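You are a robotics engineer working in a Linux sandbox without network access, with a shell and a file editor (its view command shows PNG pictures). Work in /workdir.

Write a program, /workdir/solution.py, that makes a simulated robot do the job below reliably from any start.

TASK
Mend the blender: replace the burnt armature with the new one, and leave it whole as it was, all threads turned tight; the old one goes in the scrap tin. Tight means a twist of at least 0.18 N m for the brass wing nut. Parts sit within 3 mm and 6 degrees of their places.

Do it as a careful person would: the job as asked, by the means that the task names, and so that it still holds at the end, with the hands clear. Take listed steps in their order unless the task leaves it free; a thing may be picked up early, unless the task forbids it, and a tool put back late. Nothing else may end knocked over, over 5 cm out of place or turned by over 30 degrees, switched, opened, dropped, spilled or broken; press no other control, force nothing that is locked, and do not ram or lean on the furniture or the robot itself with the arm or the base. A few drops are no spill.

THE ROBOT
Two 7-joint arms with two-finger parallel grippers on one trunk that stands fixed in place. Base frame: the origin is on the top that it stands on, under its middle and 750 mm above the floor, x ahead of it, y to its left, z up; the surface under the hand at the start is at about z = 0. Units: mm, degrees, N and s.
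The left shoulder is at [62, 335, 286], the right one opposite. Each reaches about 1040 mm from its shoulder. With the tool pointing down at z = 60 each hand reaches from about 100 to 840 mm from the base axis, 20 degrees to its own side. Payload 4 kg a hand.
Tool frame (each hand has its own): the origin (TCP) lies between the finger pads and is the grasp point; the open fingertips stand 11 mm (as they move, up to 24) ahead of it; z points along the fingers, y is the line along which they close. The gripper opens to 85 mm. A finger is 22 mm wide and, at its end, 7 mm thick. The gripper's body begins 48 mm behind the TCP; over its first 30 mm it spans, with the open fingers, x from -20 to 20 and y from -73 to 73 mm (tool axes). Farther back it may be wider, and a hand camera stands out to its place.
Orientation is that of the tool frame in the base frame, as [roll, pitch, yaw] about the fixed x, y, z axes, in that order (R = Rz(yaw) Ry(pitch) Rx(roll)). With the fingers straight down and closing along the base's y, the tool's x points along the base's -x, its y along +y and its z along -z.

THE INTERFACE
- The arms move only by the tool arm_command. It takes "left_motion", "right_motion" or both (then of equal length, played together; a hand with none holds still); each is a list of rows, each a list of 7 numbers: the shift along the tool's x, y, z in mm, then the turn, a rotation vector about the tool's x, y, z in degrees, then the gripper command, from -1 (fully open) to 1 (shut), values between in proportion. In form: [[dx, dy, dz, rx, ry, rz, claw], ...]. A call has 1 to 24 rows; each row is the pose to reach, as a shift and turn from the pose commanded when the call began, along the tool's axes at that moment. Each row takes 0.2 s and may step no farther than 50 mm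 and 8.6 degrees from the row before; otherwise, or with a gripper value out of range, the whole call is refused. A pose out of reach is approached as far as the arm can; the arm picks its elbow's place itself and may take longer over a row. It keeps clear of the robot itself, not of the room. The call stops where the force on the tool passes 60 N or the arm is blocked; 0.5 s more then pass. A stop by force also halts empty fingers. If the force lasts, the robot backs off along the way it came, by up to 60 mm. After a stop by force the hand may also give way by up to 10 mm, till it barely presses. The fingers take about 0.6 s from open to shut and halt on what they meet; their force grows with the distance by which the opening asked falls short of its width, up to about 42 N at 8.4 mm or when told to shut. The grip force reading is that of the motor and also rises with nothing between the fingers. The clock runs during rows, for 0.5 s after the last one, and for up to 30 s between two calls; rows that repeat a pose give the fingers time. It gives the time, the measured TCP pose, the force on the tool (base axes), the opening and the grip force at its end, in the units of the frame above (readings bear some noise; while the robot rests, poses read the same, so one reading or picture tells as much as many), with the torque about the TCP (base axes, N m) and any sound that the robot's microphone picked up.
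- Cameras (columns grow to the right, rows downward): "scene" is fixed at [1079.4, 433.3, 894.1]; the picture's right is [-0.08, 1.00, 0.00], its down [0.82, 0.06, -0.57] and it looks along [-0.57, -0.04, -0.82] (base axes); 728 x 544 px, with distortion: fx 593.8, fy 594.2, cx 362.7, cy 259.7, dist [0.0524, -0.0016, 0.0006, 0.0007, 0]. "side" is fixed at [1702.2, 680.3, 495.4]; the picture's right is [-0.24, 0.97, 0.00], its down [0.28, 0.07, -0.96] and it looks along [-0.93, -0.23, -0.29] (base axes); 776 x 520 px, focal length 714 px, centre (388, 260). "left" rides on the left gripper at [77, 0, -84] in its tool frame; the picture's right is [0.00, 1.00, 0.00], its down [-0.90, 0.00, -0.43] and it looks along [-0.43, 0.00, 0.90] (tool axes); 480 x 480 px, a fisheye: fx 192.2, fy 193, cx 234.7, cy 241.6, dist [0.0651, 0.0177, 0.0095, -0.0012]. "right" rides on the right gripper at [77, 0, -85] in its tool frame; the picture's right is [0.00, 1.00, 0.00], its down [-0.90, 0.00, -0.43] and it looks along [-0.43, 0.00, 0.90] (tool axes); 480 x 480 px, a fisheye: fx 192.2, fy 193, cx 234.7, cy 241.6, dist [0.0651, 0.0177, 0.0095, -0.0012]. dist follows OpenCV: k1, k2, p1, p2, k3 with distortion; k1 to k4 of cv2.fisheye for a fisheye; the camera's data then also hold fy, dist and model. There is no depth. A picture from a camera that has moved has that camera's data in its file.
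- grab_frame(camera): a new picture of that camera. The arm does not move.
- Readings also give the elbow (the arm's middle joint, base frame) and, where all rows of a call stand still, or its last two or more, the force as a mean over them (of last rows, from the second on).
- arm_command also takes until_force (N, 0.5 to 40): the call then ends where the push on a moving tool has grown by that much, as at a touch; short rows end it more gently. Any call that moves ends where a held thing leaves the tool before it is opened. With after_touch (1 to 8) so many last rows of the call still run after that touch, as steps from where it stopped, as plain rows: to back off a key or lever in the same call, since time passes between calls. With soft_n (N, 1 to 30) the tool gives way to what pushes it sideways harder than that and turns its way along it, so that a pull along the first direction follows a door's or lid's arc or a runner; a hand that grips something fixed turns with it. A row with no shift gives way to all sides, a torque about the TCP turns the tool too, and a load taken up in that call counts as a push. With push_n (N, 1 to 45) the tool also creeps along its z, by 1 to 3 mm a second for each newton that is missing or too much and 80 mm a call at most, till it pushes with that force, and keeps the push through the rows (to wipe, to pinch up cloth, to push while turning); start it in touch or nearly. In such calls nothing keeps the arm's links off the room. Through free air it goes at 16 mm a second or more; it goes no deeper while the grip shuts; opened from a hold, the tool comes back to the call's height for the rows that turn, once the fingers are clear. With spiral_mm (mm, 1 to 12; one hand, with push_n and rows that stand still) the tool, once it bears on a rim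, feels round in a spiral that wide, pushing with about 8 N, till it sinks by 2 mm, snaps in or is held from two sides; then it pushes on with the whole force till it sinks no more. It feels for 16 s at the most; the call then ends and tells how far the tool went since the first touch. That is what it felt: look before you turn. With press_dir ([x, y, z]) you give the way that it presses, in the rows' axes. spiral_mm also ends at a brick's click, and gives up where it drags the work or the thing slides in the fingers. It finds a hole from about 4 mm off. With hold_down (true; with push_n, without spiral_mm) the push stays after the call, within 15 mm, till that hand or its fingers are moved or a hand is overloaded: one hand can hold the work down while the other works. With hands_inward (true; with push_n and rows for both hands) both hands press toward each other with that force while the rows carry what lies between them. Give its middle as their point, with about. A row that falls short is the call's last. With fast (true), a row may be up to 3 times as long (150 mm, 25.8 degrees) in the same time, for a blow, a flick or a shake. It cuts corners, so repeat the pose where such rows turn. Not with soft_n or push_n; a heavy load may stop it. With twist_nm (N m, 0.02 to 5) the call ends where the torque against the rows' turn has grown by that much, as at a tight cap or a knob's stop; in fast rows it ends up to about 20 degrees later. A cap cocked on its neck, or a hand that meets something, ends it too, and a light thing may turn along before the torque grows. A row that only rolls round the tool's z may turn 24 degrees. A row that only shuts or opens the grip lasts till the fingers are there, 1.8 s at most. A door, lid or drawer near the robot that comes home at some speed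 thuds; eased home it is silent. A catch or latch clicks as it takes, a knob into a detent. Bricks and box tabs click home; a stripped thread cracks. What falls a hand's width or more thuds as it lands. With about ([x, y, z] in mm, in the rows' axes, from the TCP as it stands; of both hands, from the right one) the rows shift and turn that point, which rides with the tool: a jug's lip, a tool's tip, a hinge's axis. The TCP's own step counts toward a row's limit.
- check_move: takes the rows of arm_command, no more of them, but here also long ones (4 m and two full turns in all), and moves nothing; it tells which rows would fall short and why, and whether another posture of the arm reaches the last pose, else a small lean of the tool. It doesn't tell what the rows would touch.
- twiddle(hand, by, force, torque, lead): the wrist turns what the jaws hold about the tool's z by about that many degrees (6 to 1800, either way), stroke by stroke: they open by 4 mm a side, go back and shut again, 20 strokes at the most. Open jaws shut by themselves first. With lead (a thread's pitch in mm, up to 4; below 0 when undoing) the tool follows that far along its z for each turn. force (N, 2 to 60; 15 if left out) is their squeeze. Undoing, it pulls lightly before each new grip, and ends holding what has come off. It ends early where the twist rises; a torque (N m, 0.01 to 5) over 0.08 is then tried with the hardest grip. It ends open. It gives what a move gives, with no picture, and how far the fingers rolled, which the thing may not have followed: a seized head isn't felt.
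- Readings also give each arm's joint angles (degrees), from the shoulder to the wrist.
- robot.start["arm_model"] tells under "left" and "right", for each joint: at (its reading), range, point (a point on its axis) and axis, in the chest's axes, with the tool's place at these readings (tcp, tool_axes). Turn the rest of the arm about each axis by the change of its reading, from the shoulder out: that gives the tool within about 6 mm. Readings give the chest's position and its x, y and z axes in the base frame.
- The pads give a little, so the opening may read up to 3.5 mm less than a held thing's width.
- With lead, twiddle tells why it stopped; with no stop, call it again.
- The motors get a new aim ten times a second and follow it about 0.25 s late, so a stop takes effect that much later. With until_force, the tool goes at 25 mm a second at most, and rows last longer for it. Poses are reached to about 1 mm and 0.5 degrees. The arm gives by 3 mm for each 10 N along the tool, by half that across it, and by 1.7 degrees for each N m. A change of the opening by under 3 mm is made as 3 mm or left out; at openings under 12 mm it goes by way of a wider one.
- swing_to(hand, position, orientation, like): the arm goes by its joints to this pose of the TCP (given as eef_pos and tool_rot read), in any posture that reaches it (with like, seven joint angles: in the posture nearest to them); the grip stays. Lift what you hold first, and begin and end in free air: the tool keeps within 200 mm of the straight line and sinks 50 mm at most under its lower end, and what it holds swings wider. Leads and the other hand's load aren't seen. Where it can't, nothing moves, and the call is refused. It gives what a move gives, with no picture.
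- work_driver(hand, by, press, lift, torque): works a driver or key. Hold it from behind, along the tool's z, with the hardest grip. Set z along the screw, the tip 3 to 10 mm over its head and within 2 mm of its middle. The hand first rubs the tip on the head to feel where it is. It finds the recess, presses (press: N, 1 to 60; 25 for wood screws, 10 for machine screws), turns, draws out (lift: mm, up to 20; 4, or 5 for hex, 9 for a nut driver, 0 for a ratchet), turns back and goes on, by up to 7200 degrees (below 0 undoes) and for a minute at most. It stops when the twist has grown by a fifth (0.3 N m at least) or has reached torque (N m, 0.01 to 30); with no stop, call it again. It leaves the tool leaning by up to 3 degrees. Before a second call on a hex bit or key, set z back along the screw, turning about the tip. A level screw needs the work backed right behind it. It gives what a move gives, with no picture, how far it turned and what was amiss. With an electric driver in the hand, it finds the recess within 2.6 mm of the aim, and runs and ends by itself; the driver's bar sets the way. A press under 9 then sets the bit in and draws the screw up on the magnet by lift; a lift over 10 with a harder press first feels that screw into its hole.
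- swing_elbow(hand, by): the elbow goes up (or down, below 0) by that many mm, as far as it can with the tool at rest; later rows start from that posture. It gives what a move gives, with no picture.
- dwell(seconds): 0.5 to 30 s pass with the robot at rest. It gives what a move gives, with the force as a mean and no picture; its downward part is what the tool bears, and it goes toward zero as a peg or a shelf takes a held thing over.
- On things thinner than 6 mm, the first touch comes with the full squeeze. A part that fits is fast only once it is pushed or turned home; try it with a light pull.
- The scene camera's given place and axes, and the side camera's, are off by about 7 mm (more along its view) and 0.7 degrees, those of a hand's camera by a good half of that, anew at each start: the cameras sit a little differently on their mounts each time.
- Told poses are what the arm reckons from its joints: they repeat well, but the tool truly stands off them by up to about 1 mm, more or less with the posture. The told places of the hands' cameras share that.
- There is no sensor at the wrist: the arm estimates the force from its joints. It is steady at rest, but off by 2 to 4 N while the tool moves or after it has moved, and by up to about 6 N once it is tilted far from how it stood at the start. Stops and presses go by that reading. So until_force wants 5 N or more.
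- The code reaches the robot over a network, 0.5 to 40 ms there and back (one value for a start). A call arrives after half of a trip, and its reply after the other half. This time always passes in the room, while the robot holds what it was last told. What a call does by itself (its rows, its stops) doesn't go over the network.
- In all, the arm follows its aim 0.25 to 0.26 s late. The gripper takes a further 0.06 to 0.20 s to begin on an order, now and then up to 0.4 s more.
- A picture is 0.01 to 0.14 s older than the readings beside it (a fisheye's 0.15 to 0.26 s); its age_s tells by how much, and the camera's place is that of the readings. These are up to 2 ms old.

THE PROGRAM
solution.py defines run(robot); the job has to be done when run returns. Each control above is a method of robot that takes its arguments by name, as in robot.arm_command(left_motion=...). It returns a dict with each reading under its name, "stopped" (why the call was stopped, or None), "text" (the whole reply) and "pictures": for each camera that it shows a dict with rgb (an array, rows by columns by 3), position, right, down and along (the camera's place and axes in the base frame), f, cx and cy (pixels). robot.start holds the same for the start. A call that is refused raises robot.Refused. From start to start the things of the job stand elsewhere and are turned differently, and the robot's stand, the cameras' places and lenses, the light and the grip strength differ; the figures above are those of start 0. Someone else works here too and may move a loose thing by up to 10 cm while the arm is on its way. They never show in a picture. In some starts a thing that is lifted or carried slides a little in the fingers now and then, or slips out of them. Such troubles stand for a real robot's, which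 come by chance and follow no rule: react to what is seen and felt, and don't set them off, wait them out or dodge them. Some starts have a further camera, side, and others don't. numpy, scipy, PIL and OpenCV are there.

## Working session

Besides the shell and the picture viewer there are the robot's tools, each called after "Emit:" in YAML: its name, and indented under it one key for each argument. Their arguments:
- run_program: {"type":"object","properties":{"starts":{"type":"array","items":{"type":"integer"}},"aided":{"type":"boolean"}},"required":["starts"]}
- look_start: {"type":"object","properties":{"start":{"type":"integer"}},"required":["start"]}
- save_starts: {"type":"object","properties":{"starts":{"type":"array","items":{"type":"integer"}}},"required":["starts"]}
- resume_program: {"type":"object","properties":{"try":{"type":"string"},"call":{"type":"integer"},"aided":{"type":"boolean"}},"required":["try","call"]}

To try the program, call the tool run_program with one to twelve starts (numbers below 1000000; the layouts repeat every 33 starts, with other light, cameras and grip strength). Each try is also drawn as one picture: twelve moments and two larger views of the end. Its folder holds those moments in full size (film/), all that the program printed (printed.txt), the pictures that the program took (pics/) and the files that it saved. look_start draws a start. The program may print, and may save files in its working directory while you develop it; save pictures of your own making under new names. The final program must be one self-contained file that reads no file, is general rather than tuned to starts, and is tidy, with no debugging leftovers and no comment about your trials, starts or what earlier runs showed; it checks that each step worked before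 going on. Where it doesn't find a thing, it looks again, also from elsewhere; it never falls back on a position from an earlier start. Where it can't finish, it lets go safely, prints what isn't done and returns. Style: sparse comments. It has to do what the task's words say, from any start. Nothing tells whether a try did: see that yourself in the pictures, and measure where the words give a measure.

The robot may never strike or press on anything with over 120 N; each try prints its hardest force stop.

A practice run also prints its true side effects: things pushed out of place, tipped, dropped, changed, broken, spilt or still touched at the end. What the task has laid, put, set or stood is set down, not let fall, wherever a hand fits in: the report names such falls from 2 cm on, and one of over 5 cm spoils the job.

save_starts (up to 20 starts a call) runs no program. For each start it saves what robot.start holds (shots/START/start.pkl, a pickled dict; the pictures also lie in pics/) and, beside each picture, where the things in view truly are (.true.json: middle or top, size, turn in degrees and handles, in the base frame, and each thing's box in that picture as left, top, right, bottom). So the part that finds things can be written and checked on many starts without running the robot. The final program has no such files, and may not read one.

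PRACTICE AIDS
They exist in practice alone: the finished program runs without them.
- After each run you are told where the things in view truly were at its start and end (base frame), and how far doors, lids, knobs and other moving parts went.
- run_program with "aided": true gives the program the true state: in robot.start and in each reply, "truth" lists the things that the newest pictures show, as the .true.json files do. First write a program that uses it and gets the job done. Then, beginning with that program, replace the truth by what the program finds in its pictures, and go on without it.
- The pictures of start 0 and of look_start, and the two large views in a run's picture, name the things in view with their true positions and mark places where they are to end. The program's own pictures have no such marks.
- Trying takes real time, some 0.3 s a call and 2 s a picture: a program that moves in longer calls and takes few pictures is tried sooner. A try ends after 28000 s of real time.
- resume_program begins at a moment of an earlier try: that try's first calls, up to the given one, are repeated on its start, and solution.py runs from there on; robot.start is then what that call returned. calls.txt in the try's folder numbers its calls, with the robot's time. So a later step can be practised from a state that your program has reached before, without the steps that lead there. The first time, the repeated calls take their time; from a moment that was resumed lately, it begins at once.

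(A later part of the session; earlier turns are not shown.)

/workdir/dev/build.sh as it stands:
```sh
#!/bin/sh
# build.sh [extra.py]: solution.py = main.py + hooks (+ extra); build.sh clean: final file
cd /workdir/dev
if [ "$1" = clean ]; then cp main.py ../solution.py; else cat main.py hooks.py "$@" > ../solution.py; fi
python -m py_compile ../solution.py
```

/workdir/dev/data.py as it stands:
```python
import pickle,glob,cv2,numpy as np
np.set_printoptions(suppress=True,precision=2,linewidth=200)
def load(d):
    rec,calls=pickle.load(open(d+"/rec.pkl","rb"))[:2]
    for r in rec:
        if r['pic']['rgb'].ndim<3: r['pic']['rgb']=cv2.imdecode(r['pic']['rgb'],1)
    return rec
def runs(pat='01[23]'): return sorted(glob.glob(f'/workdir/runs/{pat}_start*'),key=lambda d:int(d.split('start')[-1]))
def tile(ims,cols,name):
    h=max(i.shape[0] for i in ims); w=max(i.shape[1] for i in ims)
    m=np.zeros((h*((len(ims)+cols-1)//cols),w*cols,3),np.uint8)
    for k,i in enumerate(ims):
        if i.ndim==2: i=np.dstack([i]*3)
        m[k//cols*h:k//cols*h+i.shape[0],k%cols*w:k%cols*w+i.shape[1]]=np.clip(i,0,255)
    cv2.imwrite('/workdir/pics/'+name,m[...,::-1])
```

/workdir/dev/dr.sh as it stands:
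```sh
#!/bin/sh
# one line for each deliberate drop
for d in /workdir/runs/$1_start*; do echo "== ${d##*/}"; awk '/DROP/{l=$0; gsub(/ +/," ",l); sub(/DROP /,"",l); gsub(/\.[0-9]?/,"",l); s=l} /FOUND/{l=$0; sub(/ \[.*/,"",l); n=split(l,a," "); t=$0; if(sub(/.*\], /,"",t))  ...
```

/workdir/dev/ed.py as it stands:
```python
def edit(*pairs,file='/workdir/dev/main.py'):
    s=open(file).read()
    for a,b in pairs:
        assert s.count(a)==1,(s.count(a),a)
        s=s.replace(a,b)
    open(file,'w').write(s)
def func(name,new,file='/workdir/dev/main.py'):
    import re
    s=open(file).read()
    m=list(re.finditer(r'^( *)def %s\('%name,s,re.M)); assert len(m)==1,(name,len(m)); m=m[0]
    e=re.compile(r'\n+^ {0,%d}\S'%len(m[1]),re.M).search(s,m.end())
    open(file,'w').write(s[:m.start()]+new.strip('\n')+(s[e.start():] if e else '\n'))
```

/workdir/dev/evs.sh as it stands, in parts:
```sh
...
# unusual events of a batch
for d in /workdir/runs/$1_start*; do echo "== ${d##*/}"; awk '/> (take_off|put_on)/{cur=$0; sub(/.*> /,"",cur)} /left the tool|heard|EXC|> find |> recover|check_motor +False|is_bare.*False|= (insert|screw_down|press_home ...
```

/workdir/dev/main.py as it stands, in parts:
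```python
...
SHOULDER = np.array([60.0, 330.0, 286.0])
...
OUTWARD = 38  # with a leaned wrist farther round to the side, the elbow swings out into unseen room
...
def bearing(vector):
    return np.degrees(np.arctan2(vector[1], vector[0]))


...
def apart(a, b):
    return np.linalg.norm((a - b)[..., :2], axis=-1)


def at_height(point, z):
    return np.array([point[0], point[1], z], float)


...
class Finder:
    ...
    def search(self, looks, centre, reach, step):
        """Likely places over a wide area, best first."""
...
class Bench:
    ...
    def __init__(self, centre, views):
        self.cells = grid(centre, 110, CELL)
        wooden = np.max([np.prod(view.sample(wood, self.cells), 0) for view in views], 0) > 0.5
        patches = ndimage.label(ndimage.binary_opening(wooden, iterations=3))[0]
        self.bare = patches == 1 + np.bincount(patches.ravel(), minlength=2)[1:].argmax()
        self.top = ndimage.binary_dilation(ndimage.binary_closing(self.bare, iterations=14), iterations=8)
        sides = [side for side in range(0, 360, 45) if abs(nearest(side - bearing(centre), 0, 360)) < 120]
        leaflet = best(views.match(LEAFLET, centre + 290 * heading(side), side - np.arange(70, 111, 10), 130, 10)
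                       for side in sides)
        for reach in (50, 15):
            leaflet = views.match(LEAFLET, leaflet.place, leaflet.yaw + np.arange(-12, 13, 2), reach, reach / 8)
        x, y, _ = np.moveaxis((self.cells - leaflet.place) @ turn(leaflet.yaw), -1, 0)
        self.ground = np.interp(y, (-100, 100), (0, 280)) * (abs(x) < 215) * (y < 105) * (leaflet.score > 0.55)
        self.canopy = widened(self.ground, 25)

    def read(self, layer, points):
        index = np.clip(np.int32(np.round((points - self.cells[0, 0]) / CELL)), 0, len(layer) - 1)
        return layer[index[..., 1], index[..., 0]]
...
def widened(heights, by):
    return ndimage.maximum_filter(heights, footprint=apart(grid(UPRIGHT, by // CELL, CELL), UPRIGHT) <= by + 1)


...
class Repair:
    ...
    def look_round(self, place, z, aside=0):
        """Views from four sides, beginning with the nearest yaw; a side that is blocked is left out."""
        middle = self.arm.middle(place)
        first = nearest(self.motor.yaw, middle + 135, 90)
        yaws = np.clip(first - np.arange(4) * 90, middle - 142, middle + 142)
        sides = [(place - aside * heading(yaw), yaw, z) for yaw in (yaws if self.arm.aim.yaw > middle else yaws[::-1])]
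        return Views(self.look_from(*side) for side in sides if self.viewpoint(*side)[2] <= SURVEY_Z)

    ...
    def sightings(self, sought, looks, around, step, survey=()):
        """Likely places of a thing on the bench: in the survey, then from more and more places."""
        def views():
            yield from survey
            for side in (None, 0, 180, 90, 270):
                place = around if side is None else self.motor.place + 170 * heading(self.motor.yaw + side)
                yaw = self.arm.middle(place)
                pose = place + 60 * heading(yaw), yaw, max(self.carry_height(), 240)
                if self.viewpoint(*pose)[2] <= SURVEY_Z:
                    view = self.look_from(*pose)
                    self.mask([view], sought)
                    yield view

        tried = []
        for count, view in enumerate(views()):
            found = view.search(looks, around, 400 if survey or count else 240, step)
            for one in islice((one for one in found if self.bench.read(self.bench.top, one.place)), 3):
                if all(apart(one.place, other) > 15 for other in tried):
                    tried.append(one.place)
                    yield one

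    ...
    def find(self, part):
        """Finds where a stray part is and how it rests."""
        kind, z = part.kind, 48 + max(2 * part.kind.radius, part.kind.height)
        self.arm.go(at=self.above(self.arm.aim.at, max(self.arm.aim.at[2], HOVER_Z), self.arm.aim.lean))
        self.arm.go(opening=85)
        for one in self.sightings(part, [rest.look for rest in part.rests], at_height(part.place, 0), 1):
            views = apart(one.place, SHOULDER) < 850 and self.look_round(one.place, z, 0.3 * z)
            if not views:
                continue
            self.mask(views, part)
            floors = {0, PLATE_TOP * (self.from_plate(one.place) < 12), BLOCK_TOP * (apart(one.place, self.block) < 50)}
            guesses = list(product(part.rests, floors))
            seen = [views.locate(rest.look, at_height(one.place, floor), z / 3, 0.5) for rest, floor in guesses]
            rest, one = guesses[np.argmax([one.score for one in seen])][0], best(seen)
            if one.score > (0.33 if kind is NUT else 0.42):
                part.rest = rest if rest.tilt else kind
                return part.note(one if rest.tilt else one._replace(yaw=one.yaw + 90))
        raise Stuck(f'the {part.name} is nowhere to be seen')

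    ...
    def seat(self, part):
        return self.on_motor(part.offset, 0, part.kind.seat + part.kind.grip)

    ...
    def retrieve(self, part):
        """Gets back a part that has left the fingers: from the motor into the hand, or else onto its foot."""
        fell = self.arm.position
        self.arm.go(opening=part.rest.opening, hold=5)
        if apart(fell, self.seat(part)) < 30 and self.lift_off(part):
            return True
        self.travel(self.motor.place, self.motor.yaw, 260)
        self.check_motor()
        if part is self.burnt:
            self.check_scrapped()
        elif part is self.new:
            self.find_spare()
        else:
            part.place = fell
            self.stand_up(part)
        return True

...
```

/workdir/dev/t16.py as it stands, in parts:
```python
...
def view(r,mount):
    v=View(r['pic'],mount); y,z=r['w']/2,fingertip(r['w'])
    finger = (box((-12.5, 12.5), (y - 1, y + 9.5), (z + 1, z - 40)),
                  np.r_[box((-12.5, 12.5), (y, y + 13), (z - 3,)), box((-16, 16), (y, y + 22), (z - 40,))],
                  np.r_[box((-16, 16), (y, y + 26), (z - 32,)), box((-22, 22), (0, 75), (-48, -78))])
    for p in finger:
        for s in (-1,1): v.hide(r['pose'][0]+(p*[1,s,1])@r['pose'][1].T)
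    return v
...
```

Emit:
run_program:
  starts: [0,1,2,3,5,6,21,23,28,29,30,31]
  aided: true

```text
start 0: the program ran to its end; ended at 2410 s after 1196 calls; force stops 0; side effects: none; picture: runs/033_start0/film.png
truly, at the start (base frame, mm): new armature middle [430.0, 277.0, 78.0], turned 80.0 degrees; cream cooling fan middle [595.0, 494.0, 106.0], turned 45.0 degrees; top bracket middle [595.0, 494.0, 108.0], turned 45.0 degrees; red water slinger middle [595.0, 494.0, 138.0], turned 45.0 degrees; black jar coupler middle [595.0, 494.0, 155.0], turned 45.0 degrees; brass wing nut middle [571.0, 470.0, 132.0], turned 45.0 degrees; brass wing nut middle [619.0, 518.0, 132.0], turned 45.0 degrees; burnt armature middle [595.0, 494.0, 90.0], turned 45.0 degrees; mixer tray top [771.0, 657.0, 4.0], turned 45.0 degrees; blender leaflet middle [331.0, 659.0, 133.0], turned 37.0 degrees; blender motor frame middle [595.0, 494.0, 69.0], turned 45.0 degrees; wooden armature block middle [430.0, 277.0, 12.0], turned 80.0 degrees
truly, at the end (base frame, mm): new armature middle [595.0, 494.0, 90.0], turned 79.0 degrees; cream cooling fan middle [595.0, 495.0, 106.0], turned 31.0 degrees; top bracket middle [594.0, 494.0, 108.0], turned 45.0 degrees; red water slinger middle [594.0, 494.0, 138.0], turned 68.0 degrees; black jar coupler middle [595.0, 494.0, 155.0], turned -91.0 degrees; brass wing nut middle [571.0, 470.0, 132.0], turned -2.0 degrees; brass wing nut middle [619.0, 518.0, 132.0], turned -180.0 degrees; burnt armature middle [749.0, 656.0, 54.0], turned 45.0 degrees; mixer tray top [771.0, 657.0, 4.0], turned 46.0 degrees; blender motor frame middle [595.0, 494.0, 69.0], turned 45.0 degrees; scrap tin middle [771.0, 657.0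, 40.0], turned 46.0 degrees; blender leaflet middle [331.0, 659.0, 133.0], turned 37.0 degrees; wooden armature block middle [429.0, 277.0, 12.0], turned 80.0 degrees
The blender is mended.

start 1: the program ran to its end; ended at 2497 s after 1202 calls; force stops 0; side effects: mixer bridge on the floor; picture: runs/033_start1/film.png
truly, at the start (base frame, mm): new armature middle [322.0, 375.0, 78.0], turned 33.0 degrees; cream cooling fan middle [595.0, 494.0, 106.0], turned 45.0 degrees; top bracket middle [595.0, 494.0, 108.0], turned 45.0 degrees; red water slinger middle [595.0, 494.0, 138.0], turned 45.0 degrees; black jar coupler middle [595.0, 494.0, 155.0], turned 45.0 degrees; brass wing nut middle [571.0, 470.0, 132.0], turned 45.0 degrees; brass wing nut middle [619.0, 518.0, 132.0], turned 45.0 degrees; burnt armature middle [595.0, 494.0, 90.0], turned 45.0 degrees; mixer tray top [771.0, 657.0, 4.0], turned 45.0 degrees; blender leaflet middle [417.0, 726.0, 133.0], turned 42.0 degrees
truly, at the end (base frame, mm): new armature middle [595.0, 494.0, 90.0], turned 33.0 degrees; cream cooling fan middle [595.0, 495.0, 106.0], turned 46.0 degrees; top bracket middle [1826.0, 186.0, -739.0], turned 112.0 degrees; red water slinger middle [595.0, 495.0, 120.0], turned 31.0 degrees; black jar coupler middle [595.0, 494.0, 154.0], turned 46.0 degrees; brass wing nut middle [571.0, 470.0, 132.0], turned 47.0 degrees; brass wing nut middle [619.0, 518.0, 132.0], turned 47.0 degrees; burnt armature middle [748.0, 654.0, 55.0], turned 36.0 degrees; mixer tray top [771.0, 657.0, 4.0], turned 46.0 degrees; blender motor frame middle [595.0, 494.0, 69.0], turned 45.0 degrees; blender leaflet middle [417.0, 726.0, 133.0], turned 42.0 degrees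; scrap tin middle [771.0, 657.0, 40.0], turned 46.0 degrees; wooden armature block middle [322.0, 375.0, 12.0], turned 33.0 degrees
The blender is mended.

start 2: the program ran to its end; ended at 3462 s after 1707 calls; force stops 1, the hardest at 74 N; side effects: none; picture: runs/033_start2/film.png
truly, at the start (base frame, mm): new armature middle [550.0, 286.0, 78.0], turned 78.0 degrees; cream cooling fan middle [595.0, 494.0, 106.0], turned 45.0 degrees; top bracket middle [595.0, 494.0, 108.0], turned 45.0 degrees; red water slinger middle [595.0, 494.0, 138.0], turned 45.0 degrees; black jar coupler middle [595.0, 494.0, 155.0], turned 45.0 degrees; brass wing nut middle [571.0, 470.0, 132.0], turned 45.0 degrees; brass wing nut middle [619.0, 518.0, 132.0], turned 45.0 degrees; burnt armature middle [595.0, 494.0, 90.0], turned 45.0 degrees; mixer tray top [771.0, 657.0, 4.0], turned 45.0 degrees; blender motor frame middle [595.0, 494.0, 69.0], turned 45.0 degrees; wooden armature block middle [550.0, 286.0, 12.0], turned 78.0 degrees; blender leaflet middle [440.0, 801.0, 133.0], turned 58.0 degrees
truly, at the end (base frame, mm): new armature middle [595.0, 494.0, 90.0], turned 79.0 degrees; cream cooling fan middle [575.0, 620.0, 10.0], turned 58.0 degrees; top bracket middle [595.0, 494.0, 108.0], turned 45.0 degrees; red water slinger middle [595.0, 494.0, 138.0], turned 60.0 degrees; black jar coupler middle [596.0, 495.0, 155.0], turned 176.0 degrees; brass wing nut middle [571.0, 470.0, 132.0], turned 59.0 degrees; brass wing nut middle [588.0, 657.0, 6.0], turned -108.0 degrees; burnt armature middle [750.0, 655.0, 54.0], turned 59.0 degrees; mixer tray top [771.0, 656.0, 4.0], turned 46.0 degrees; blender motor frame middle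 [595.0, 494.0, 69.0], turned 45.0 degrees; wooden armature block middle [549.0, 286.0, 12.0], turned 78.0 degrees; scrap tin middle [771.0, 656.0, 40.0], turned 46.0 degrees; blender leaflet middle [436.0, 805.0, 133.0], turned 57.0 degrees
The blender is mended.

start 3: the program ran to its end; ended at 1327 s after 655 calls; force stops 0; side effects: mixer nut on the floor; picture: runs/033_start3/film.png
truly, at the start (base frame, mm): new armature middle [417.0, 331.0, 78.0], turned 9.0 degrees; cream cooling fan middle [595.0, 494.0, 106.0], turned 45.0 degrees; top bracket middle [595.0, 494.0, 108.0], turned 45.0 degrees; red water slinger middle [595.0, 494.0, 138.0], turned 45.0 degrees; black jar coupler middle [595.0, 494.0, 155.0], turned 45.0 degrees; brass wing nut middle [571.0, 470.0, 132.0], turned 45.0 degrees; brass wing nut middle [619.0, 518.0, 132.0], turned 45.0 degrees; burnt armature middle [595.0, 494.0, 90.0], turned 45.0 degrees; mixer tray top [771.0, 657.0, 4.0], turned 45.0 degrees; blender leaflet middle [426.0, 771.0, 133.0], turned 44.0 degrees; blender motor frame middle [595.0, 494.0, 69.0], turned 45.0 degrees; wooden armature block middle [417.0, 331.0, 12.0], turned 9.0 degrees
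truly, at the end (base frame, mm): new armature middle [595.0, 494.0, 90.0], turned 9.0 degrees; cream cooling fan middle [595.0, 494.0, 106.0], turned 49.0 degrees; top bracket middle [595.0, 494.0, 108.0], turned -135.0 degrees; red water slinger middle [651.0, 393.0, 5.0], turned -55.0 degrees; black jar coupler middle [515.0, 573.0, 12.0], turned 135.0 degrees; brass wing nut middle [450.0, 480.0, 8.0], turned 42.0 degrees; brass wing nut middle [344.0, -355.0, -744.0], turned -96.0 degrees; burnt armature middle [758.0, 651.0, 51.0], turned 58.0 degrees; mixer tray top [771.0, 657.0, 4.0], turned 45.0 degrees; blender motor frame middle [595.0, 494.0, 69.0], turned 45.0 degrees; scrap tin middle [771.0, 657.0, 40.0], turned 45.0 degrees; wooden armature block middle [416.0, 331.0, 12.0], turned 9.0 degrees; blender leaflet middle [421.0, 775.0, 133.0], turned 42.0 degrees
Stopped: lost. Not done: fit the second wing nut; fit the first wing nut; fit the water slinger; fit the jar coupler.

start 5: the program ran to its end; ended at 1877 s after 928 calls; force stops 0; side effects: none; picture: runs/033_start5/film.png
truly, at the start (base frame, mm): new armature middle [370.0, 333.0, 78.0], turned 63.0 degrees; cream cooling fan middle [595.0, 494.0, 106.0], turned 45.0 degrees; top bracket middle [595.0, 494.0, 108.0], turned 45.0 degrees; red water slinger middle [595.0, 494.0, 138.0], turned 45.0 degrees; black jar coupler middle [595.0, 494.0, 155.0], turned 45.0 degrees; brass wing nut middle [571.0, 470.0, 132.0], turned 45.0 degrees; brass wing nut middle [619.0, 518.0, 132.0], turned 45.0 degrees; burnt armature middle [595.0, 494.0, 90.0], turned 45.0 degrees; mixer tray top [771.0, 657.0, 4.0], turned 45.0 degrees; blender leaflet middle [434.0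, 728.0, 133.0], turned 46.0 degrees; blender motor frame middle [595.0, 494.0, 69.0], turned 45.0 degrees; wooden armature block middle [370.0, 333.0, 12.0], turned 63.0 degrees
truly, at the end (base frame, mm): new armature middle [595.0, 495.0, 90.0], turned 62.0 degrees; cream cooling fan middle [595.0, 494.0, 106.0], turned 52.0 degrees; top bracket middle [595.0, 495.0, 108.0], turned -135.0 degrees; red water slinger middle [612.0, 510.0, 137.0], turned -44.0 degrees; black jar coupler middle [595.0, 495.0, 155.0], turned 45.0 degrees; brass wing nut middle [570.0, 470.0, 132.0], turned 180.0 degrees; brass wing nut middle [556.0, 589.0, 8.0], turned -59.0 degrees; burnt armature middle [745.0, 655.0, 56.0], turned 54.0 degrees; mixer tray top [770.0, 657.0, 4.0], turned 46.0 degrees; blender motor frame middle [595.0, 494.0, 69.0], turned 45.0 degrees; blender leaflet middle [434.0, 728.0, 133.0], turned 46.0 degrees; scrap tin middle [770.0, 657.0, 40.0], turned 46.0 degrees; wooden armature block middle [369.0, 333.0, 12.0], turned 63.0 degrees
The blender is mended.

start 6: the program ran to its end; ended at 2174 s after 1096 calls; force stops 0; side effects: none; picture: runs/033_start6/film.png
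truly, at the start (base frame, mm): new armature middle [464.0, 343.0, 78.0], turned 74.0 degrees; cream cooling fan middle [595.0, 494.0, 106.0], turned 45.0 degrees; top bracket middle [595.0, 494.0, 108.0], turned 45.0 degrees; red water slinger middle [595.0, 494.0, 138.0], turned 45.0 degrees; black jar coupler middle [595.0, 494.0, 155.0], turned 45.0 degrees; brass wing nut middle [571.0, 470.0, 132.0], turned 45.0 degrees; brass wing nut middle [619.0, 518.0, 132.0], turned 45.0 degrees; burnt armature middle [595.0, 494.0, 90.0], turned 45.0 degrees; mixer tray top [771.0, 657.0, 4.0], turned 45.0 degrees; blender leaflet middle [368.0, 605.0, 133.0], turned 59.0 degrees; blender motor frame middle [595.0, 494.0, 69.0], turned 45.0 degrees; wooden armature block middle [464.0, 343.0, 12.0], turned 74.0 degrees
truly, at the end (base frame, mm): new armature middle [596.0, 494.0, 90.0], turned 76.0 degrees; cream cooling fan middle [596.0, 494.0, 106.0], turned 44.0 degrees; top bracket middle [596.0, 494.0, 108.0], turned -135.0 degrees; red water slinger middle [596.0, 495.0, 138.0], turned -37.0 degrees; black jar coupler middle [596.0, 495.0, 155.0], turned 46.0 degrees; brass wing nut middle [571.0, 470.0, 132.0], turned -165.0 degrees; brass wing nut middle [619.0, 518.0, 132.0], turned -122.0 degrees; burnt armature middle [753.0, 660.0, 52.0], turned 69.0 degrees; mixer tray top [771.0, 658.0, 4.0], turned 44.0 degrees; blender motor frame middle [595.0, 494.0, 69.0], turned 45.0 degrees; blender leaflet middle [368.0, 605.0, 133.0], turned 59.0 degrees; wooden armature block middle [464.0, 343.0, 12.0], turned 74.0 degrees; scrap tin middle [771.0, 658.0, 40.0], turned 44.0 degrees
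The blender is mended.

start 21: the program ran to its end; ended at 1960 s after 943 calls; force stops 0; side effects: mixer slinger on the floor; picture: runs/033_start21/film.png
truly, at the start (base frame, mm): new armature middle [408.0, 347.0, 78.0], turned 72.0 degrees; cream cooling fan middle [595.0, 494.0, 106.0], turned 45.0 degrees; top bracket middle [595.0, 494.0, 108.0], turned 45.0 degrees; red water slinger middle [595.0, 494.0, 138.0], turned 45.0 degrees; black jar coupler middle [595.0, 494.0, 155.0], turned 45.0 degrees; brass wing nut middle [571.0, 470.0, 132.0], turned 45.0 degrees; brass wing nut middle [619.0, 518.0, 132.0], turned 45.0 degrees; burnt armature middle [595.0, 494.0, 90.0], turned 45.0 degrees; mixer tray top [771.0, 657.0, 4.0], turned 45.0 degrees; blender leaflet middle [471.0, 657.0, 133.0], turned 42.0 degrees; wooden armature block middle [408.0, 347.0, 12.0], turned 72.0 degrees; blender motor frame middle [595.0, 494.0, 69.0], turned 45.0 degrees
truly, at the end (base frame, mm): 
Stopped: lost. Not done: fit the water slinger; fit the jar coupler.

start 23: the program ran to its end; ended at 1206 s after 587 calls; force stops 0; side effects: none; picture: runs/033_start23/film.png
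truly, at the start (base frame, mm): new armature middle [562.0, 294.0, 78.0], turned 44.0 degrees; cream cooling fan middle [595.0, 494.0, 106.0], turned 45.0 degrees; top bracket middle [595.0, 494.0, 108.0], turned 45.0 degrees; red water slinger middle [595.0, 494.0, 138.0], turned 45.0 degrees; black jar coupler middle [595.0, 494.0, 155.0], turned 45.0 degrees; brass wing nut middle [571.0, 470.0, 132.0], turned 45.0 degrees; brass wing nut middle [619.0, 518.0, 132.0], turned 45.0 degrees; burnt armature middle [595.0, 494.0, 90.0], turned 45.0 degrees; mixer tray top [771.0, 657.0, 4.0], turned 45.0 degrees; blender motor frame middle [595.0, 494.0, 69.0], turned 45.0 degrees; blender leaflet middle [368.0, 714.0, 133.0], turned 43.0 degrees; wooden armature block middle [562.0, 294.0, 12.0], turned 44.0 degrees
truly, at the end (base frame, mm): 
Stopped: lost. Not done: fit the cooling fan; fit the top bracket; fit the second wing nut; fit the first wing nut; fit the water slinger; fit the jar coupler.

start 28: the program ran to its end; ended at 1593 s after 829 calls; force stops 0; side effects: none; picture: runs/033_start28/film.png
truly, at the start (base frame, mm): new armature middle [471.0, 259.0, 78.0], turned 48.0 degrees; cream cooling fan middle [595.0, 494.0, 106.0], turned 45.0 degrees; top bracket middle [595.0, 494.0, 108.0], turned 45.0 degrees; red water slinger middle [595.0, 494.0, 138.0], turned 45.0 degrees; black jar coupler middle [595.0, 494.0, 155.0], turned 45.0 degrees; brass wing nut middle [571.0, 470.0, 132.0], turned 45.0 degrees; brass wing nut middle [619.0, 518.0, 132.0], turned 45.0 degrees; burnt armature middle [595.0, 494.0, 90.0], turned 45.0 degrees; mixer tray top [771.0, 657.0, 4.0], turned 45.0 degrees; blender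 leaflet middle [331.0, 674.0, 133.0], turned 57.0 degrees; blender motor frame middle [595.0, 494.0, 69.0], turned 45.0 degrees; wooden armature block middle [471.0, 259.0, 12.0], turned 48.0 degrees
truly, at the end (base frame, mm): new armature middle [595.0, 495.0, 90.0], turned 51.0 degrees; cream cooling fan middle [596.0, 495.0, 106.0], turned 109.0 degrees; top bracket middle [595.0, 495.0, 108.0], turned 44.0 degrees; red water slinger middle [595.0, 495.0, 138.0], turned 27.0 degrees; black jar coupler middle [596.0, 495.0, 155.0], turned -25.0 degrees; brass wing nut middle [571.0, 471.0, 132.0], turned -170.0 degrees; brass wing nut middle [619.0, 518.0, 132.0], turned 55.0 degrees; burnt armature middle [759.0, 652.0, 50.0], turned 67.0 degrees; mixer tray top [771.0, 657.0, 4.0], turned 45.0 degrees; blender motor frame middle [595.0, 495.0, 69.0], turned 45.0 degrees; scrap tin middle [771.0, 657.0, 40.0], turned 45.0 degrees; blender leaflet middle [331.0, 674.0, 133.0], turned 57.0 degrees; wooden armature block middle [471.0, 259.0, 12.0], turned 48.0 degrees
The blender is mended.

start 29: the program ran to its end; ended at 1926 s after 1003 calls; force stops 0; side effects: none; picture: runs/033_start29/film.png
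truly, at the start (base frame, mm): new armature middle [448.0, 354.0, 78.0], turned 32.0 degrees; cream cooling fan middle [595.0, 494.0, 106.0], turned 45.0 degrees; top bracket middle [595.0, 494.0, 108.0], turned 45.0 degrees; red water slinger middle [595.0, 494.0, 138.0], turned 45.0 degrees; black jar coupler middle [595.0, 494.0, 155.0], turned 45.0 degrees; brass wing nut middle [571.0, 470.0, 132.0], turned 45.0 degrees; brass wing nut middle [619.0, 518.0, 132.0], turned 45.0 degrees; burnt armature middle [595.0, 494.0, 90.0], turned 45.0 degrees; mixer tray top [771.0, 657.0, 4.0], turned 45.0 degrees; blender leaflet middle [449.0, 667.0, 133.0], turned 50.0 degrees; wooden armature block middle [448.0, 354.0, 12.0], turned 32.0 degrees; blender motor frame middle [595.0, 494.0, 69.0], turned 45.0 degrees
truly, at the end (base frame, mm): new armature middle [595.0, 494.0, 90.0], turned 33.0 degrees; cream cooling fan middle [595.0, 494.0, 106.0], turned 22.0 degrees; top bracket middle [595.0, 494.0, 108.0], turned 45.0 degrees; red water slinger middle [595.0, 494.0, 138.0], turned 0.0 degrees; black jar coupler middle [596.0, 495.0, 155.0], turned 44.0 degrees; brass wing nut middle [531.0, 264.0, 8.0], turned -143.0 degrees; brass wing nut middle [531.0, 263.0, 23.0], turned -60.0 degrees; burnt armature middle [745.0, 656.0, 56.0], turned 44.0 degrees; mixer tray top [770.0, 657.0, 4.0], turned 46.0 degrees; blender motor frame middle [595.0, 494.0, 69.0], turned 45.0 degrees; blender leaflet middle [449.0, 667.0, 133.0], turned 50.0 degrees; wooden armature block middle [448.0, 354.0, 12.0], turned 32.0 degrees; scrap tin middle [770.0, 657.0, 40.0], turned 46.0 degrees
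The blender is mended.

start 30: the program ran to its end; ended at 1583 s after 740 calls; force stops 0; side effects: mixer bridge on the floor; picture: runs/033_start30/film.png
truly, at the start (base frame, mm): new armature middle [437.0, 368.0, 78.0], turned 72.0 degrees; cream cooling fan middle [595.0, 494.0, 106.0], turned 45.0 degrees; top bracket middle [595.0, 494.0, 108.0], turned 45.0 degrees; red water slinger middle [595.0, 494.0, 138.0], turned 45.0 degrees; black jar coupler middle [595.0, 494.0, 155.0], turned 45.0 degrees; brass wing nut middle [571.0, 470.0, 132.0], turned 45.0 degrees; brass wing nut middle [619.0, 518.0, 132.0], turned 45.0 degrees; burnt armature middle [595.0, 494.0, 90.0], turned 45.0 degrees; mixer tray top [771.0, 657.0, 4.0], turned 45.0 degrees; blender leaflet middle [443.0, 661.0, 133.0], turned 51.0 degrees; blender motor frame middle [595.0, 494.0, 69.0], turned 45.0 degrees; wooden armature block middle [437.0, 368.0, 12.0], turned 72.0 degrees
truly, at the end (base frame, mm): new armature middle [594.0, 495.0, 90.0], turned 72.0 degrees; cream cooling fan middle [595.0, 494.0, 106.0], turned 38.0 degrees; top bracket middle [561.0, 194.0, -726.0], turned -50.0 degrees; red water slinger middle [580.0, 350.0, 5.0], turned -57.0 degrees; black jar coupler middle [642.0, 394.0, 12.0], turned -52.0 degrees; brass wing nut middle [517.0, 298.0, 8.0], turned -32.0 degrees; brass wing nut middle [450.0, 259.0, 8.0], turned -112.0 degrees; burnt armature middle [747.0, 656.0, 55.0], turned 52.0 degrees; mixer tray top [770.0, 656.0, 4.0], turned 46.0 degrees; blender motor frame middle [595.0, 494.0, 69.0], turned 45.0 degrees; blender leaflet middle [443.0, 661.0, 133.0], turned 51.0 degrees; wooden armature block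 middle [436.0, 368.0, 12.0], turned 72.0 degrees; scrap tin middle [770.0, 656.0, 40.0], turned 46.0 degrees
Stopped: lost. Not done: fit the top bracket; fit the second wing nut; fit the first wing nut; fit the water slinger; fit the jar coupler.

start 31: the program ran to its end; ended at 2056 s after 1016 calls; force stops 0; side effects: none; picture: runs/033_start31/film.png
truly, at the start (base frame, mm): new armature middle [449.0, 346.0, 78.0], turned 29.0 degrees; cream cooling fan middle [595.0, 494.0, 106.0], turned 45.0 degrees; top bracket middle [595.0, 494.0, 108.0], turned 45.0 degrees; red water slinger middle [595.0, 494.0, 138.0], turned 45.0 degrees; black jar coupler middle [595.0, 494.0, 155.0], turned 45.0 degrees; brass wing nut middle [571.0, 470.0, 132.0], turned 45.0 degrees; brass wing nut middle [619.0, 518.0, 132.0], turned 45.0 degrees; burnt armature middle [595.0, 494.0, 90.0], turned 45.0 degrees; mixer tray top [771.0, 657.0, 4.0], turned 45.0 degrees; blender motor frame middle [595.0, 494.0, 69.0], turned 45.0 degrees; wooden armature block middle [449.0, 346.0, 12.0], turned 29.0 degrees; blender leaflet middle [509.0, 720.0, 133.0], turned 42.0 degrees
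truly, at the end (base frame, mm): new armature middle [595.0, 495.0, 90.0], turned 31.0 degrees; cream cooling fan middle [595.0, 495.0, 106.0], turned 123.0 degrees; top bracket middle [595.0, 495.0, 108.0], turned -135.0 degrees; red water slinger middle [595.0, 495.0, 138.0], turned -50.0 degrees; black jar coupler middle [596.0, 495.0, 155.0], turned 50.0 degrees; brass wing nut middle [571.0, 471.0, 132.0], turned 50.0 degrees; brass wing nut middle [619.0, 518.0, 132.0], turned -173.0 degrees; burnt armature middle [747.0, 657.0, 53.0], turned 61.0 degrees; mixer tray top [767.0, 657.0, 4.0], turned 45.0 degrees; blender motor frame middle [595.0, 495.0, 69.0], turned 45.0 degrees; blender leaflet middle [509.0, 720.0, 133.0], turned 42.0 degrees; wooden armature block middle [448.0, 346.0, 12.0], turned 29.0 degrees; scrap tin middle [767.0, 657.0, 40.0], turned 45.0 degrees
The blender is mended.
```

```bash
cd /workdir/dev; ./dr.sh 033 > /tmp/dr.txt; echo "drops: $(grep -c '\[.*=>' /tmp/dr.txt)  ok: $(grep -c '\[.*=> ok' /tmp/dr.txt)"; grep -v "=> ok" /tmp/dr.txt | cut -c1-260; grep -n "passes 60\|force on the tool\|leant\|blocked" ../runs/033_start*/log.txt | sed 's/  */ /g' | cut -c1-260 | head
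```

```text
drops: 125  ok: 114
== 033_start0
== 033_start1
1101 bracket put_on [564 360 228 ] => FAILED bracket the bracket is nowhere to be seen [([1826, 186, -739], 80)]
2320 slinger seen_in_hand [565 619 45] 0 => FAILED slinger the slinger is nowhere to be seen [([595, 494, 120], 0)]
== 033_start2
1373 fan put_on [595 494 206 ] => FAILED fan the arm does not get through [([567, 493, 96], 159)]
2264 second nut put_on [597 558 200 ] 128 90 0 0 0 => FAILED second nut the second nut could not be picked up [([573, 622, 8], 0), ([583, 632, 8], 0)]
== 033_start21
 149 slinger park [574 464 200 ] => FAILED slinger the slinger is nowhere to be seen []
== 033_start23
 663 fan park [571 492 206 ] => FAILED fan the fan is nowhere to be seen []
 => FAILED burnt armature the burnt armature is not in the tin []
== 033_start28
== 033_start29
1222 second nut put_on [617 517 200 ] 0 0 0 => FAILED second nut the second nut could not be picked up [([531, 264, 8], 0), ([531, 263, 23], 0)]
 => FAILED first nut the first nut is nowhere to be seen [([531, 264, 8], 0), ([531, 263, 23], 0)]
== 033_start3
 522 second nut is_bare [580 349 200 ] => FAILED second nut the second nut is nowhere to be seen [([450, 480, 8], 0), ([344, -355, -744], 128)]
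== 033_start30
 894 bracket park [709 444 116 ] => FAILED bracket the bracket is nowhere to be seen [([561, 194, -726], 180)]
== 033_start31
== 033_start5
1194 second nut put_on [605 504 200 ] => FAILED second nut the second nut is nowhere to be seen [([571, 622, 8], 0), ([594, 495, 164], 3)]
1674 slinger check_motor [594 494 200 ] => FAILED slinger the slinger is nowhere to be seen [([612, 510, 137], 90)]
== 033_start6
../runs/033_start2/log.txt:1048:1687.6 . #783 arm_c [257.5 768.5 281.2] y-74 F [-0.8 -1. 0.1] Tz 0.09 w 85.1 g0 STOP !! ['stopped in row 12 (left hand): the arm was blocked; the commanded pose is now the measured one']
../runs/033_start2/log.txt:1759:2752.1 . #1340 arm_c [569.3 623. 37.9] y-305 F [ 1.9 0.2 -1.3] Tz 0.17 w 0.0 g31 STOP !! ['stopped in row 1 (left hand): the force on the tool passed its limit at 74 N (the readings are from after the stop); the commanded pose i
```

```bash
cd /workdir/dev && f() { sed -n "$2" ../runs/$1/log.txt | grep -v '^ *\[\|? check\|\. pic\|swing' | sed 's/  */ /g; s/\[ /[/g; s/ \]/]/g; s/arm_c //; s/(((.*)))/../; s/ Tz [^ ]*//' | cut -c1-${3:-140}; }; f 033_start2 1040,1049p; echo ...; f 033_start2 1735,1762p; echo; awk '$1>2260 && $1<2760' ../runs/033_start2/log.txt | grep "FOUND\|free_spot\|seen_in" | sed 's/  */ /g; s/(((.*)))/../' | cut -c1-170
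```

```text
1660.8 = search (light_grey,light_grey,light_grey) [595.3 494.1 0.] 400 1 (<0.50 [553.3 872.1 0.] 160.0>,<0.45 [184.3 765.1 0.] -5.0>,<0.41 
1679.1 . #777 [204.7 744.7 216.4] y-225 F [-0.9 0.7 0.] w 85.1 g0 
1680.0 . #778 [204.7 744.4 216.5] y-225 F [-0.7 0.8 -0.7] w 85.1 g0 
1683.8 . #780 [239.6 775. 274.7] y-137 F [35.4 -21.7 21.3] w 83.2 g0 
1684.7 . #781 [239.5 775.3 274.4] y-137 F [36.1 -20.9 20.5] w 83.2 g0 
1687.6 . #783 [257.5 768.5 281.2] y-74 F [-0.8 -1. 0.1] w 85.1 g0 STOP !! ['stopped in row 12 (left hand): the arm was blocked; the commande
1688.7 . #784 [260.2 767.3 280.6] y-72 F [-0.1 0.4 0.2] w 85.1 g0 
...
2703.4 . #1319 [480.2 408.3 200.5] y-250 F [-0.8 -0.7 -0.7] w 85.1 g0 
2706.7 . #1320 [421.1 397.5 240.4] y-169 F [0.4 -1.1 -0.4] w 85.1 g0 
2707.6 . #1321 [421.2 397.6 240.3] y-169 F [0.4 -1.3 -0.4] w 85.1 g0 
2707.6 = search (brass,brass,brass,brass,brass) [480.3 408.5 0.] 240 1 (<0.68 [572.3 620.5 0.] 170.0>,<0.31 [570.3 550.5 0.] 130.0>,<0.26 [5
2716.5 . #1323 [563.7 599.3 121.3] y-292 F [-1.4 -1.8 0.3] w 85.1 g0 
2717.4 . #1324 [563.5 599.4 121.3] y-292 F [-1.4 -1.8 0.4] w 85.1 g0 
2721.4 . #1326 [588.7 604.2 101.6] y-225 F [1. -1.2 2.] w 85.1 g0 
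2722.3 . #1327 [588.4 604.1 101.5] y-225 F [0.7 -1.2 1.2] w 85.1 g0 
2727.0 . #1329 [588. 636.7 76.8] y-135 F [-0.3 -0.4 1.6] w 85.1 g0 
2727.9 . #1330 [588.4 636.4 76.3] y-135 F [-0.4 0.2 1.1] w 85.1 g0 
2732.9 . #1332 [556. 636.2 75.8] y-45 F [-0.2 -0.3 1.6] w 85.1 g0 
2733.8 . #1333 [556.2 636.3 76.6] y-45 F [-0.2 -0.3 1.5] w 85.1 g0 
2733.8 FOUND first wing nut 0 [573.3 621.5 0.] -276 TRUE [([573.0, 622.0, 8.0], 0), ([583.0, 632.0, 8.0], 0)]
2733.8 > seize first wing nut -306.00 [-4.3 -15.4 0.]
2737.8 . #1336 [556.2 636.3 76.5] y-45 F [-0.2 -0.3 1.5] w 42.2 g0 
2743.1 . #1337 [561.8 629. 200.6] y-186 F [-1.2 -0.9 0.7] w 42.2 g0 
2747.8 . #1338 [567.6 623.1 77.8] y-305 F [0. 0.2 1.1] w 42.2 g0 
2751.0 . #1339 [566.9 622.9 32.4] y-305 F [0.4 0.2 1.1] w 42.2 g0 
2752.1 . #1340 [569.3 623. 37.9] y-305 F [1.9 0.2 -1.3] w 0.0 g31 STOP !! ['stopped in row 1 (left hand): the force on the tool passed its l
2753.6 . #1341 [569.2 622.3 82.7] y-304 F [1. -1.1 -0.6] w 42.5 g0 
2753.6 = seize False
2753.6 > find first wing nut

2264.5 = seen_in_hand second wing nut -22.50 1.46
2301.0 FOUND second wing nut -128 [548.4 548.2 0. ] -371 TRUE [([542.0, 549.0, 6.0], 128)]
2314.3 = free_spot second wing nut .. ([425. 454.1 0. ],-252.95,[12.8 9.7 0. ])
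2367.9 FOUND second wing nut -90 [432. 447.1 0. ] -524 TRUE [([486.0, 406.0, 8.0], 0), ([429.0, 446.0, 6.0], 90)]
2385.6 = free_spot second wing nut .. ([455. 509.1 0. ],-102.95,[ 60.4 -13.9 0. ])
2436.7 FOUND second wing nut 0 [489.5 406.6 0. ] -592 TRUE [([486.0, 406.0, 8.0], 0)]
2453.0 = free_spot second wing nut .. ([570. 624.1 0. ],-72.95,[0. 0. 0.])
2523.3 FOUND second wing nut 0 [452.5 495.1 0. ] -664 TRUE [([452.0, 495.0, 8.0], 0)]
2539.4 = free_spot second wing nut .. ([580. 629.1 0. ],-102.95,[ 7.3 -3.2 0. ])
2605.7 FOUND second wing nut 0 [570.5 621.6 0. ] -632 TRUE [([570.0, 622.0, 8.0], 0), ([583.0, 631.0, 8.0], 0)]
2733.8 FOUND first wing nut 0 [573.3 621.5 0. ] -276 TRUE [([573.0, 622.0, 8.0], 0), ([583.0, 632.0, 8.0], 0)]
```

```bash
cd /workdir/dev && awk '$1>1180 && $1<1600' ../runs/033_start29/log.txt | grep "FOUND\|free_spot\|seen_in\|DROP\|search\|is_bare\|touch\|locate\|wings" | sed 's/  */ /g; s/(((.*)))/../; s/(brass[a-z,]*)//' | cut -c1-150 | head -30; grep "FOUND first\|free_spot first" ../runs/033_start29/log.txt | sed 's/  */ /g; s/(((.*)))/../' | cut -c1-150 | head -5
```

```text
1208.7 = touch [593.7 493.6 157.3] -0.80
1216.3 = locate brass [526.2 264.6 0. ] 12 0.25 <0.84 [526.5 264.3 0. ] 122.0>
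1222.6 = seen_in_hand second wing nut -22.50 1.61
1222.6 DROP second wing nut put_on [617.6 517.8 200. ]
1235.7 = locate brass_on_steel [617.6 517.8 130. ] 3 0.25 <0.15 [622.6 512.8 130. ] 56.0>
1244.2 = search  [617.6 517.6 0. ] 240 1 (<0.49 [540.6 316.6 0. ] 25.0>,<0.45 [632.6 420.6 0. ] 155.0>,<0.26 [420.6 669.6 0. ] 250.0>)
1276.8 FOUND second wing nut 0 [539.1 317.6 0. ] 294 TRUE [([540.0, 318.0, 8.0], 0)]
1296.2 = free_spot second wing nut .. ([528.7 263.6 0. ],197.04,[0. 0. 0.])
1306.8 = touch [528.7 263.6 25. ] 3.60
1315.5 = search  [528.7 263.6 0. ] 240 1 (<0.65 [628.7 418.6 0. ] 150.0>,<0.58 [528.7 262.6 0. ] 125.0>,<0.26 [389.7 455.6 0. ] 140.0>)
1342.7 FOUND second wing nut 0 [631.7 419.1 0. ] 244 TRUE [([633.0, 420.0, 8.0], 0)]
1360.7 = free_spot second wing nut .. ([528.7 263.6 0. ],197.04,[0. 0. 0.])
1370.5 = touch [528.7 263.6 25. ] 19.00
1379.1 = search  [528.7 263.6 0. ] 240 1 (<0.59 [527.7 263.6 0. ] 35.0>,<0.30 [389.7 456.6 0. ] 140.0>,<0.26 [415.7 486.6 0. ] 140.0>)
1409.7 FOUND second wing nut 0 [529.7 263.6 0. ] 215 TRUE [([531.0, 264.0, 8.0], 0), ([530.0, 263.0, 23.0], 0)]
1422.0 = locate brass [529.7 263.6 0. ] 12 0.25 <0.58 [529.5 263.6 0. ] 37.5>
1430.9 = locate brass [529.5 263.6 0. ] 12 0.25 <0.58 [529.7 263.6 0. ] 38.5>
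1439.8 = locate brass [529.7 263.6 0. ] 12 0.25 <0.60 [530. 263.6 0. ] 38.5>
1448.7 = locate brass [530. 263.6 0. ] 12 0.25 <0.58 [530. 263.8 0. ] 38.5>
1457.6 = locate brass [530. 263.8 0. ] 12 0.25 <0.57 [530.2 263.6 0. ] 38.5>
1466.5 = locate brass [530.2 263.6 0. ] 12 0.25 <0.60 [530.2 263.6 0. ] 38.5>
1475.5 = locate brass [530.2 263.6 0. ] 12 0.25 <0.58 [530. 263.3 0. ] 38.5>
1484.4 = locate brass [530. 263.3 0. ] 12 0.25 <0.58 [530.2 263.6 0. ] 38.5>
1501.0 = locate brass [544.8 326.6 0. ] 12 0.25 <0.00 [530.8 312.6 0. ] -8.0>
1508.3 = search  [544.8 326.6 0. ] 240 1 (<0.42 [529.8 257.6 0. ] 30.0>,<0.28 [466.8 546.6 0. ] 140.0>,<0.28 [451.8 525.6 0. ] 285.0>,<0.27 [362.8 468
1591.7 = search  [544.8 326.6 0. ] 400 1 (<0.43 [533.8 257.6 0. ] 30.0>,<0.29 [598.8 699.6 0. ] 120.0>,<0.28 [465.8 545.6 0. ] 140.0>,<0.28 [289.8 746
 432.7 = free_spot first wing nut .. ([543.7 328.6 0. ],157.83,[0. 0. 0.])
 473.7 FOUND first wing nut 0 [544.8 326.6 0. ] 128 TRUE [([546.0, 327.0, 8.0], 0)]
```

```bash
cd /workdir/dev && cp main.py main_v6.py && python - <<'E'
from ed import *
edit(("""        self.top = ndimage.binary_dilation(ndimage.binary_closing(self.bare, iterations=14), iterations=8)
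""",""),
("""        self.canopy = widened(self.ground, 25)
""","""        self.canopy = widened(self.ground, 25)
        self.top = ndimage.binary_dilation(ndimage.binary_closing(self.bare, iterations=14), iterations=8)
        self.top &= self.ground < 30
"""),
("""            found = view.search(looks, around, 400 if survey or count else 240, step)
""","""            found = view.search(looks, around, 400 if survey or count else 240, step)
            found.sort(key=lambda one: -one.score - 0.25 * (apart(one.place, around) < 30))
"""),
("""        for one in self.sightings(part, [rest.look for rest in part.rests], at_height(part.place, 0), 1):
            views = apart(one.place, SHOULDER) < 850 and self.look_round(one.place, z, 0.3 * z)
""","""        taken = [other.place for other in self.covers if other is not part and other.place is not None]
        for one in self.sightings(part, [rest.look for rest in part.rests], at_height(part.place, 0), 1):
            if (apart(one.place, SHOULDER) > 850 or bearing(one.place - SHOULDER) > OUTWARD + 12
                    or any(apart(one.place, other) < 15 for other in taken)):
                continue
            views = self.look_round(one.place, z, 0.3 * z)
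"""))
E
awk '$1>1372 && $1<1420' ../runs/033_start2/log.txt | grep "pic" | head -3; awk '$1>662 && $1<700' ../runs/033_start23/log.txt | grep "pic" | head -2;  grep -n -B30 "RESULT FAILED burnt" ../runs/033_start23/log.txt | grep -v "swing\|? check" | sed 's/  */ /g; s/arm_c //; s/ Tz [^ ]*//' | cut -c1-150 | head -30
```

```text
1373.7     . pic 108
1382.3      . pic 109
1391.5     . pic 110
 669.8     . pic 53
 674.8      . pic 54
687-1086.1 . #520 [729. 655.7 192.7] y-130 F [ 0.7 0.4 -3.3] w 7.9 g31 
688-1086.1 . pic 105
689-1086.1 = locate dull [770.7 655.9 0. ] 25 1 <0.86 [772.7 657.9 0. ] 46.0>
690-1086.1 = tin_stands True
691-1090.7 . #522 [724.8 655.6 119. ] y-130 F [ 1. -0.3 -4.2] w 7.9 g32 
692-1092.4 . #523 [724.4 655.8 117.5] y-130 F [ 1.7 -0.3 -3.8] w 7.9 g32 
693-1092.4 . pic 106
694-1092.4 = locate dull [770.7 655.9 0. ] 25 1 <0.81 [770.7 656.9 0. ] 46.0>
695-1092.4 = tin_stands True
696-1094.5 . #525 [724.2 656. 110.8] y-130 F [ 1.4 -0.6 -2. ] w 7.9 g31 STOP
697-1097.7 . #526 [692.3 656.4 162. ] y-130 F [ 1.5 -0.5 0.1] w 30.4 g0 
698-1097.7 > check_scrapped 
700-1101.0 . #528 [670.5 610.4 200.3] y-155 F [0.2 0.1 1. ] w 30.4 g0 
701-1102.0 . #529 [670.6 610. 200.3] y-155 F [0.3 0.1 0.8] w 30.4 g0 
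702-1102.0 . pic 107
703-1102.0 = locate dull [770.7 655.9 0. ] 15 1 <0.72 [769.7 654.9 0. ] 46.0>
704-1104.2 . #531 [694.7 559.1 200.8] y-110 F [0.6 0.8 0.5] w 30.4 g0 
705-1105.2 . #532 [694.6 559.2 200.8] y-110 F [0.5 0.7 0.6] w 30.4 g0 
706-1105.2 . pic 108
707-1105.2 = locate dull [770.7 655.9 0. ] 15 1 <0.82 [769.7 655.9 0. ] 46.0>
708-1105.2 EXC check_scrapped Stuck('the burnt armature is not in the tin')
709-1105.2 EXC scrap Stuck('the burnt armature is not in the tin')
710-1105.2 EXC take_off Stuck('the burnt armature is not in the tin')
711-1105.2 > withdraw 
712-1106.3 . #534 [694.6 559.2 200.8] y-110 F [0.6 0.7 0.6] w 40.3 g0 
713-1108.5 . #535 [657. 545.2 300.8] y-110 F [ 1.9 0.3 -1.3] w 40.3 g0 
714-1109.3 . #536 [657. 545.2 300.5] y-110 F [ 1.9 0.4 -1.3] w 40.3 g0 
715-1110.2 . #537 [657. 545.2 300.5] y-110 F [ 1.9 0.4 -1.4] w 40.3 g0 
716-1110.2 . pic 109
717:1110.2 RESULT FAILED burnt armature the burnt armature is not in the tin []
```

```bash
cd /workdir/dev && python - <<'E'
from data import *
a=load('/workdir/runs/033_start23'); b=load('/workdir/runs/033_start2')
c=lambda r:cv2.resize(r['pic']['rgb'][110:310,135:335],None,fx=1.6,fy=1.6,interpolation=cv2.INTER_CUBIC)
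tile([c(a[53]),c(a[107]),c(b[109])],3,'a.png')
E
```

```text
(no output)
```

View /workdir/pics/a.png

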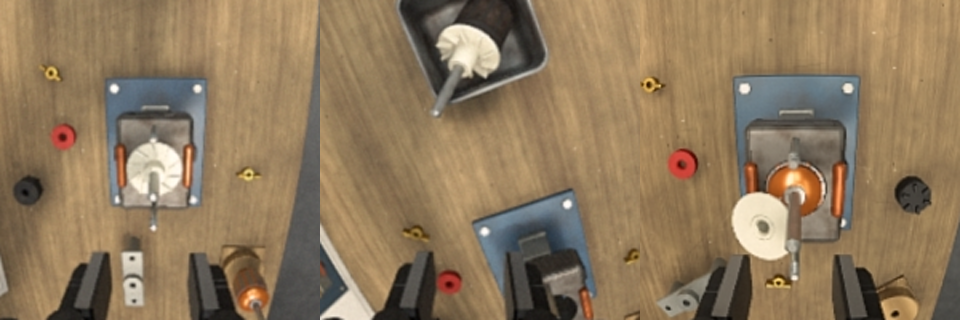

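```bash
cd /workdir/dev && python - <<'E'
from ed import *
edit(("apart(fell, self.seat(part)) < 30 and","apart(fell, self.seat(part)) < 90 and"))
E
./build.sh x7.py
```

```text
(no output)
```

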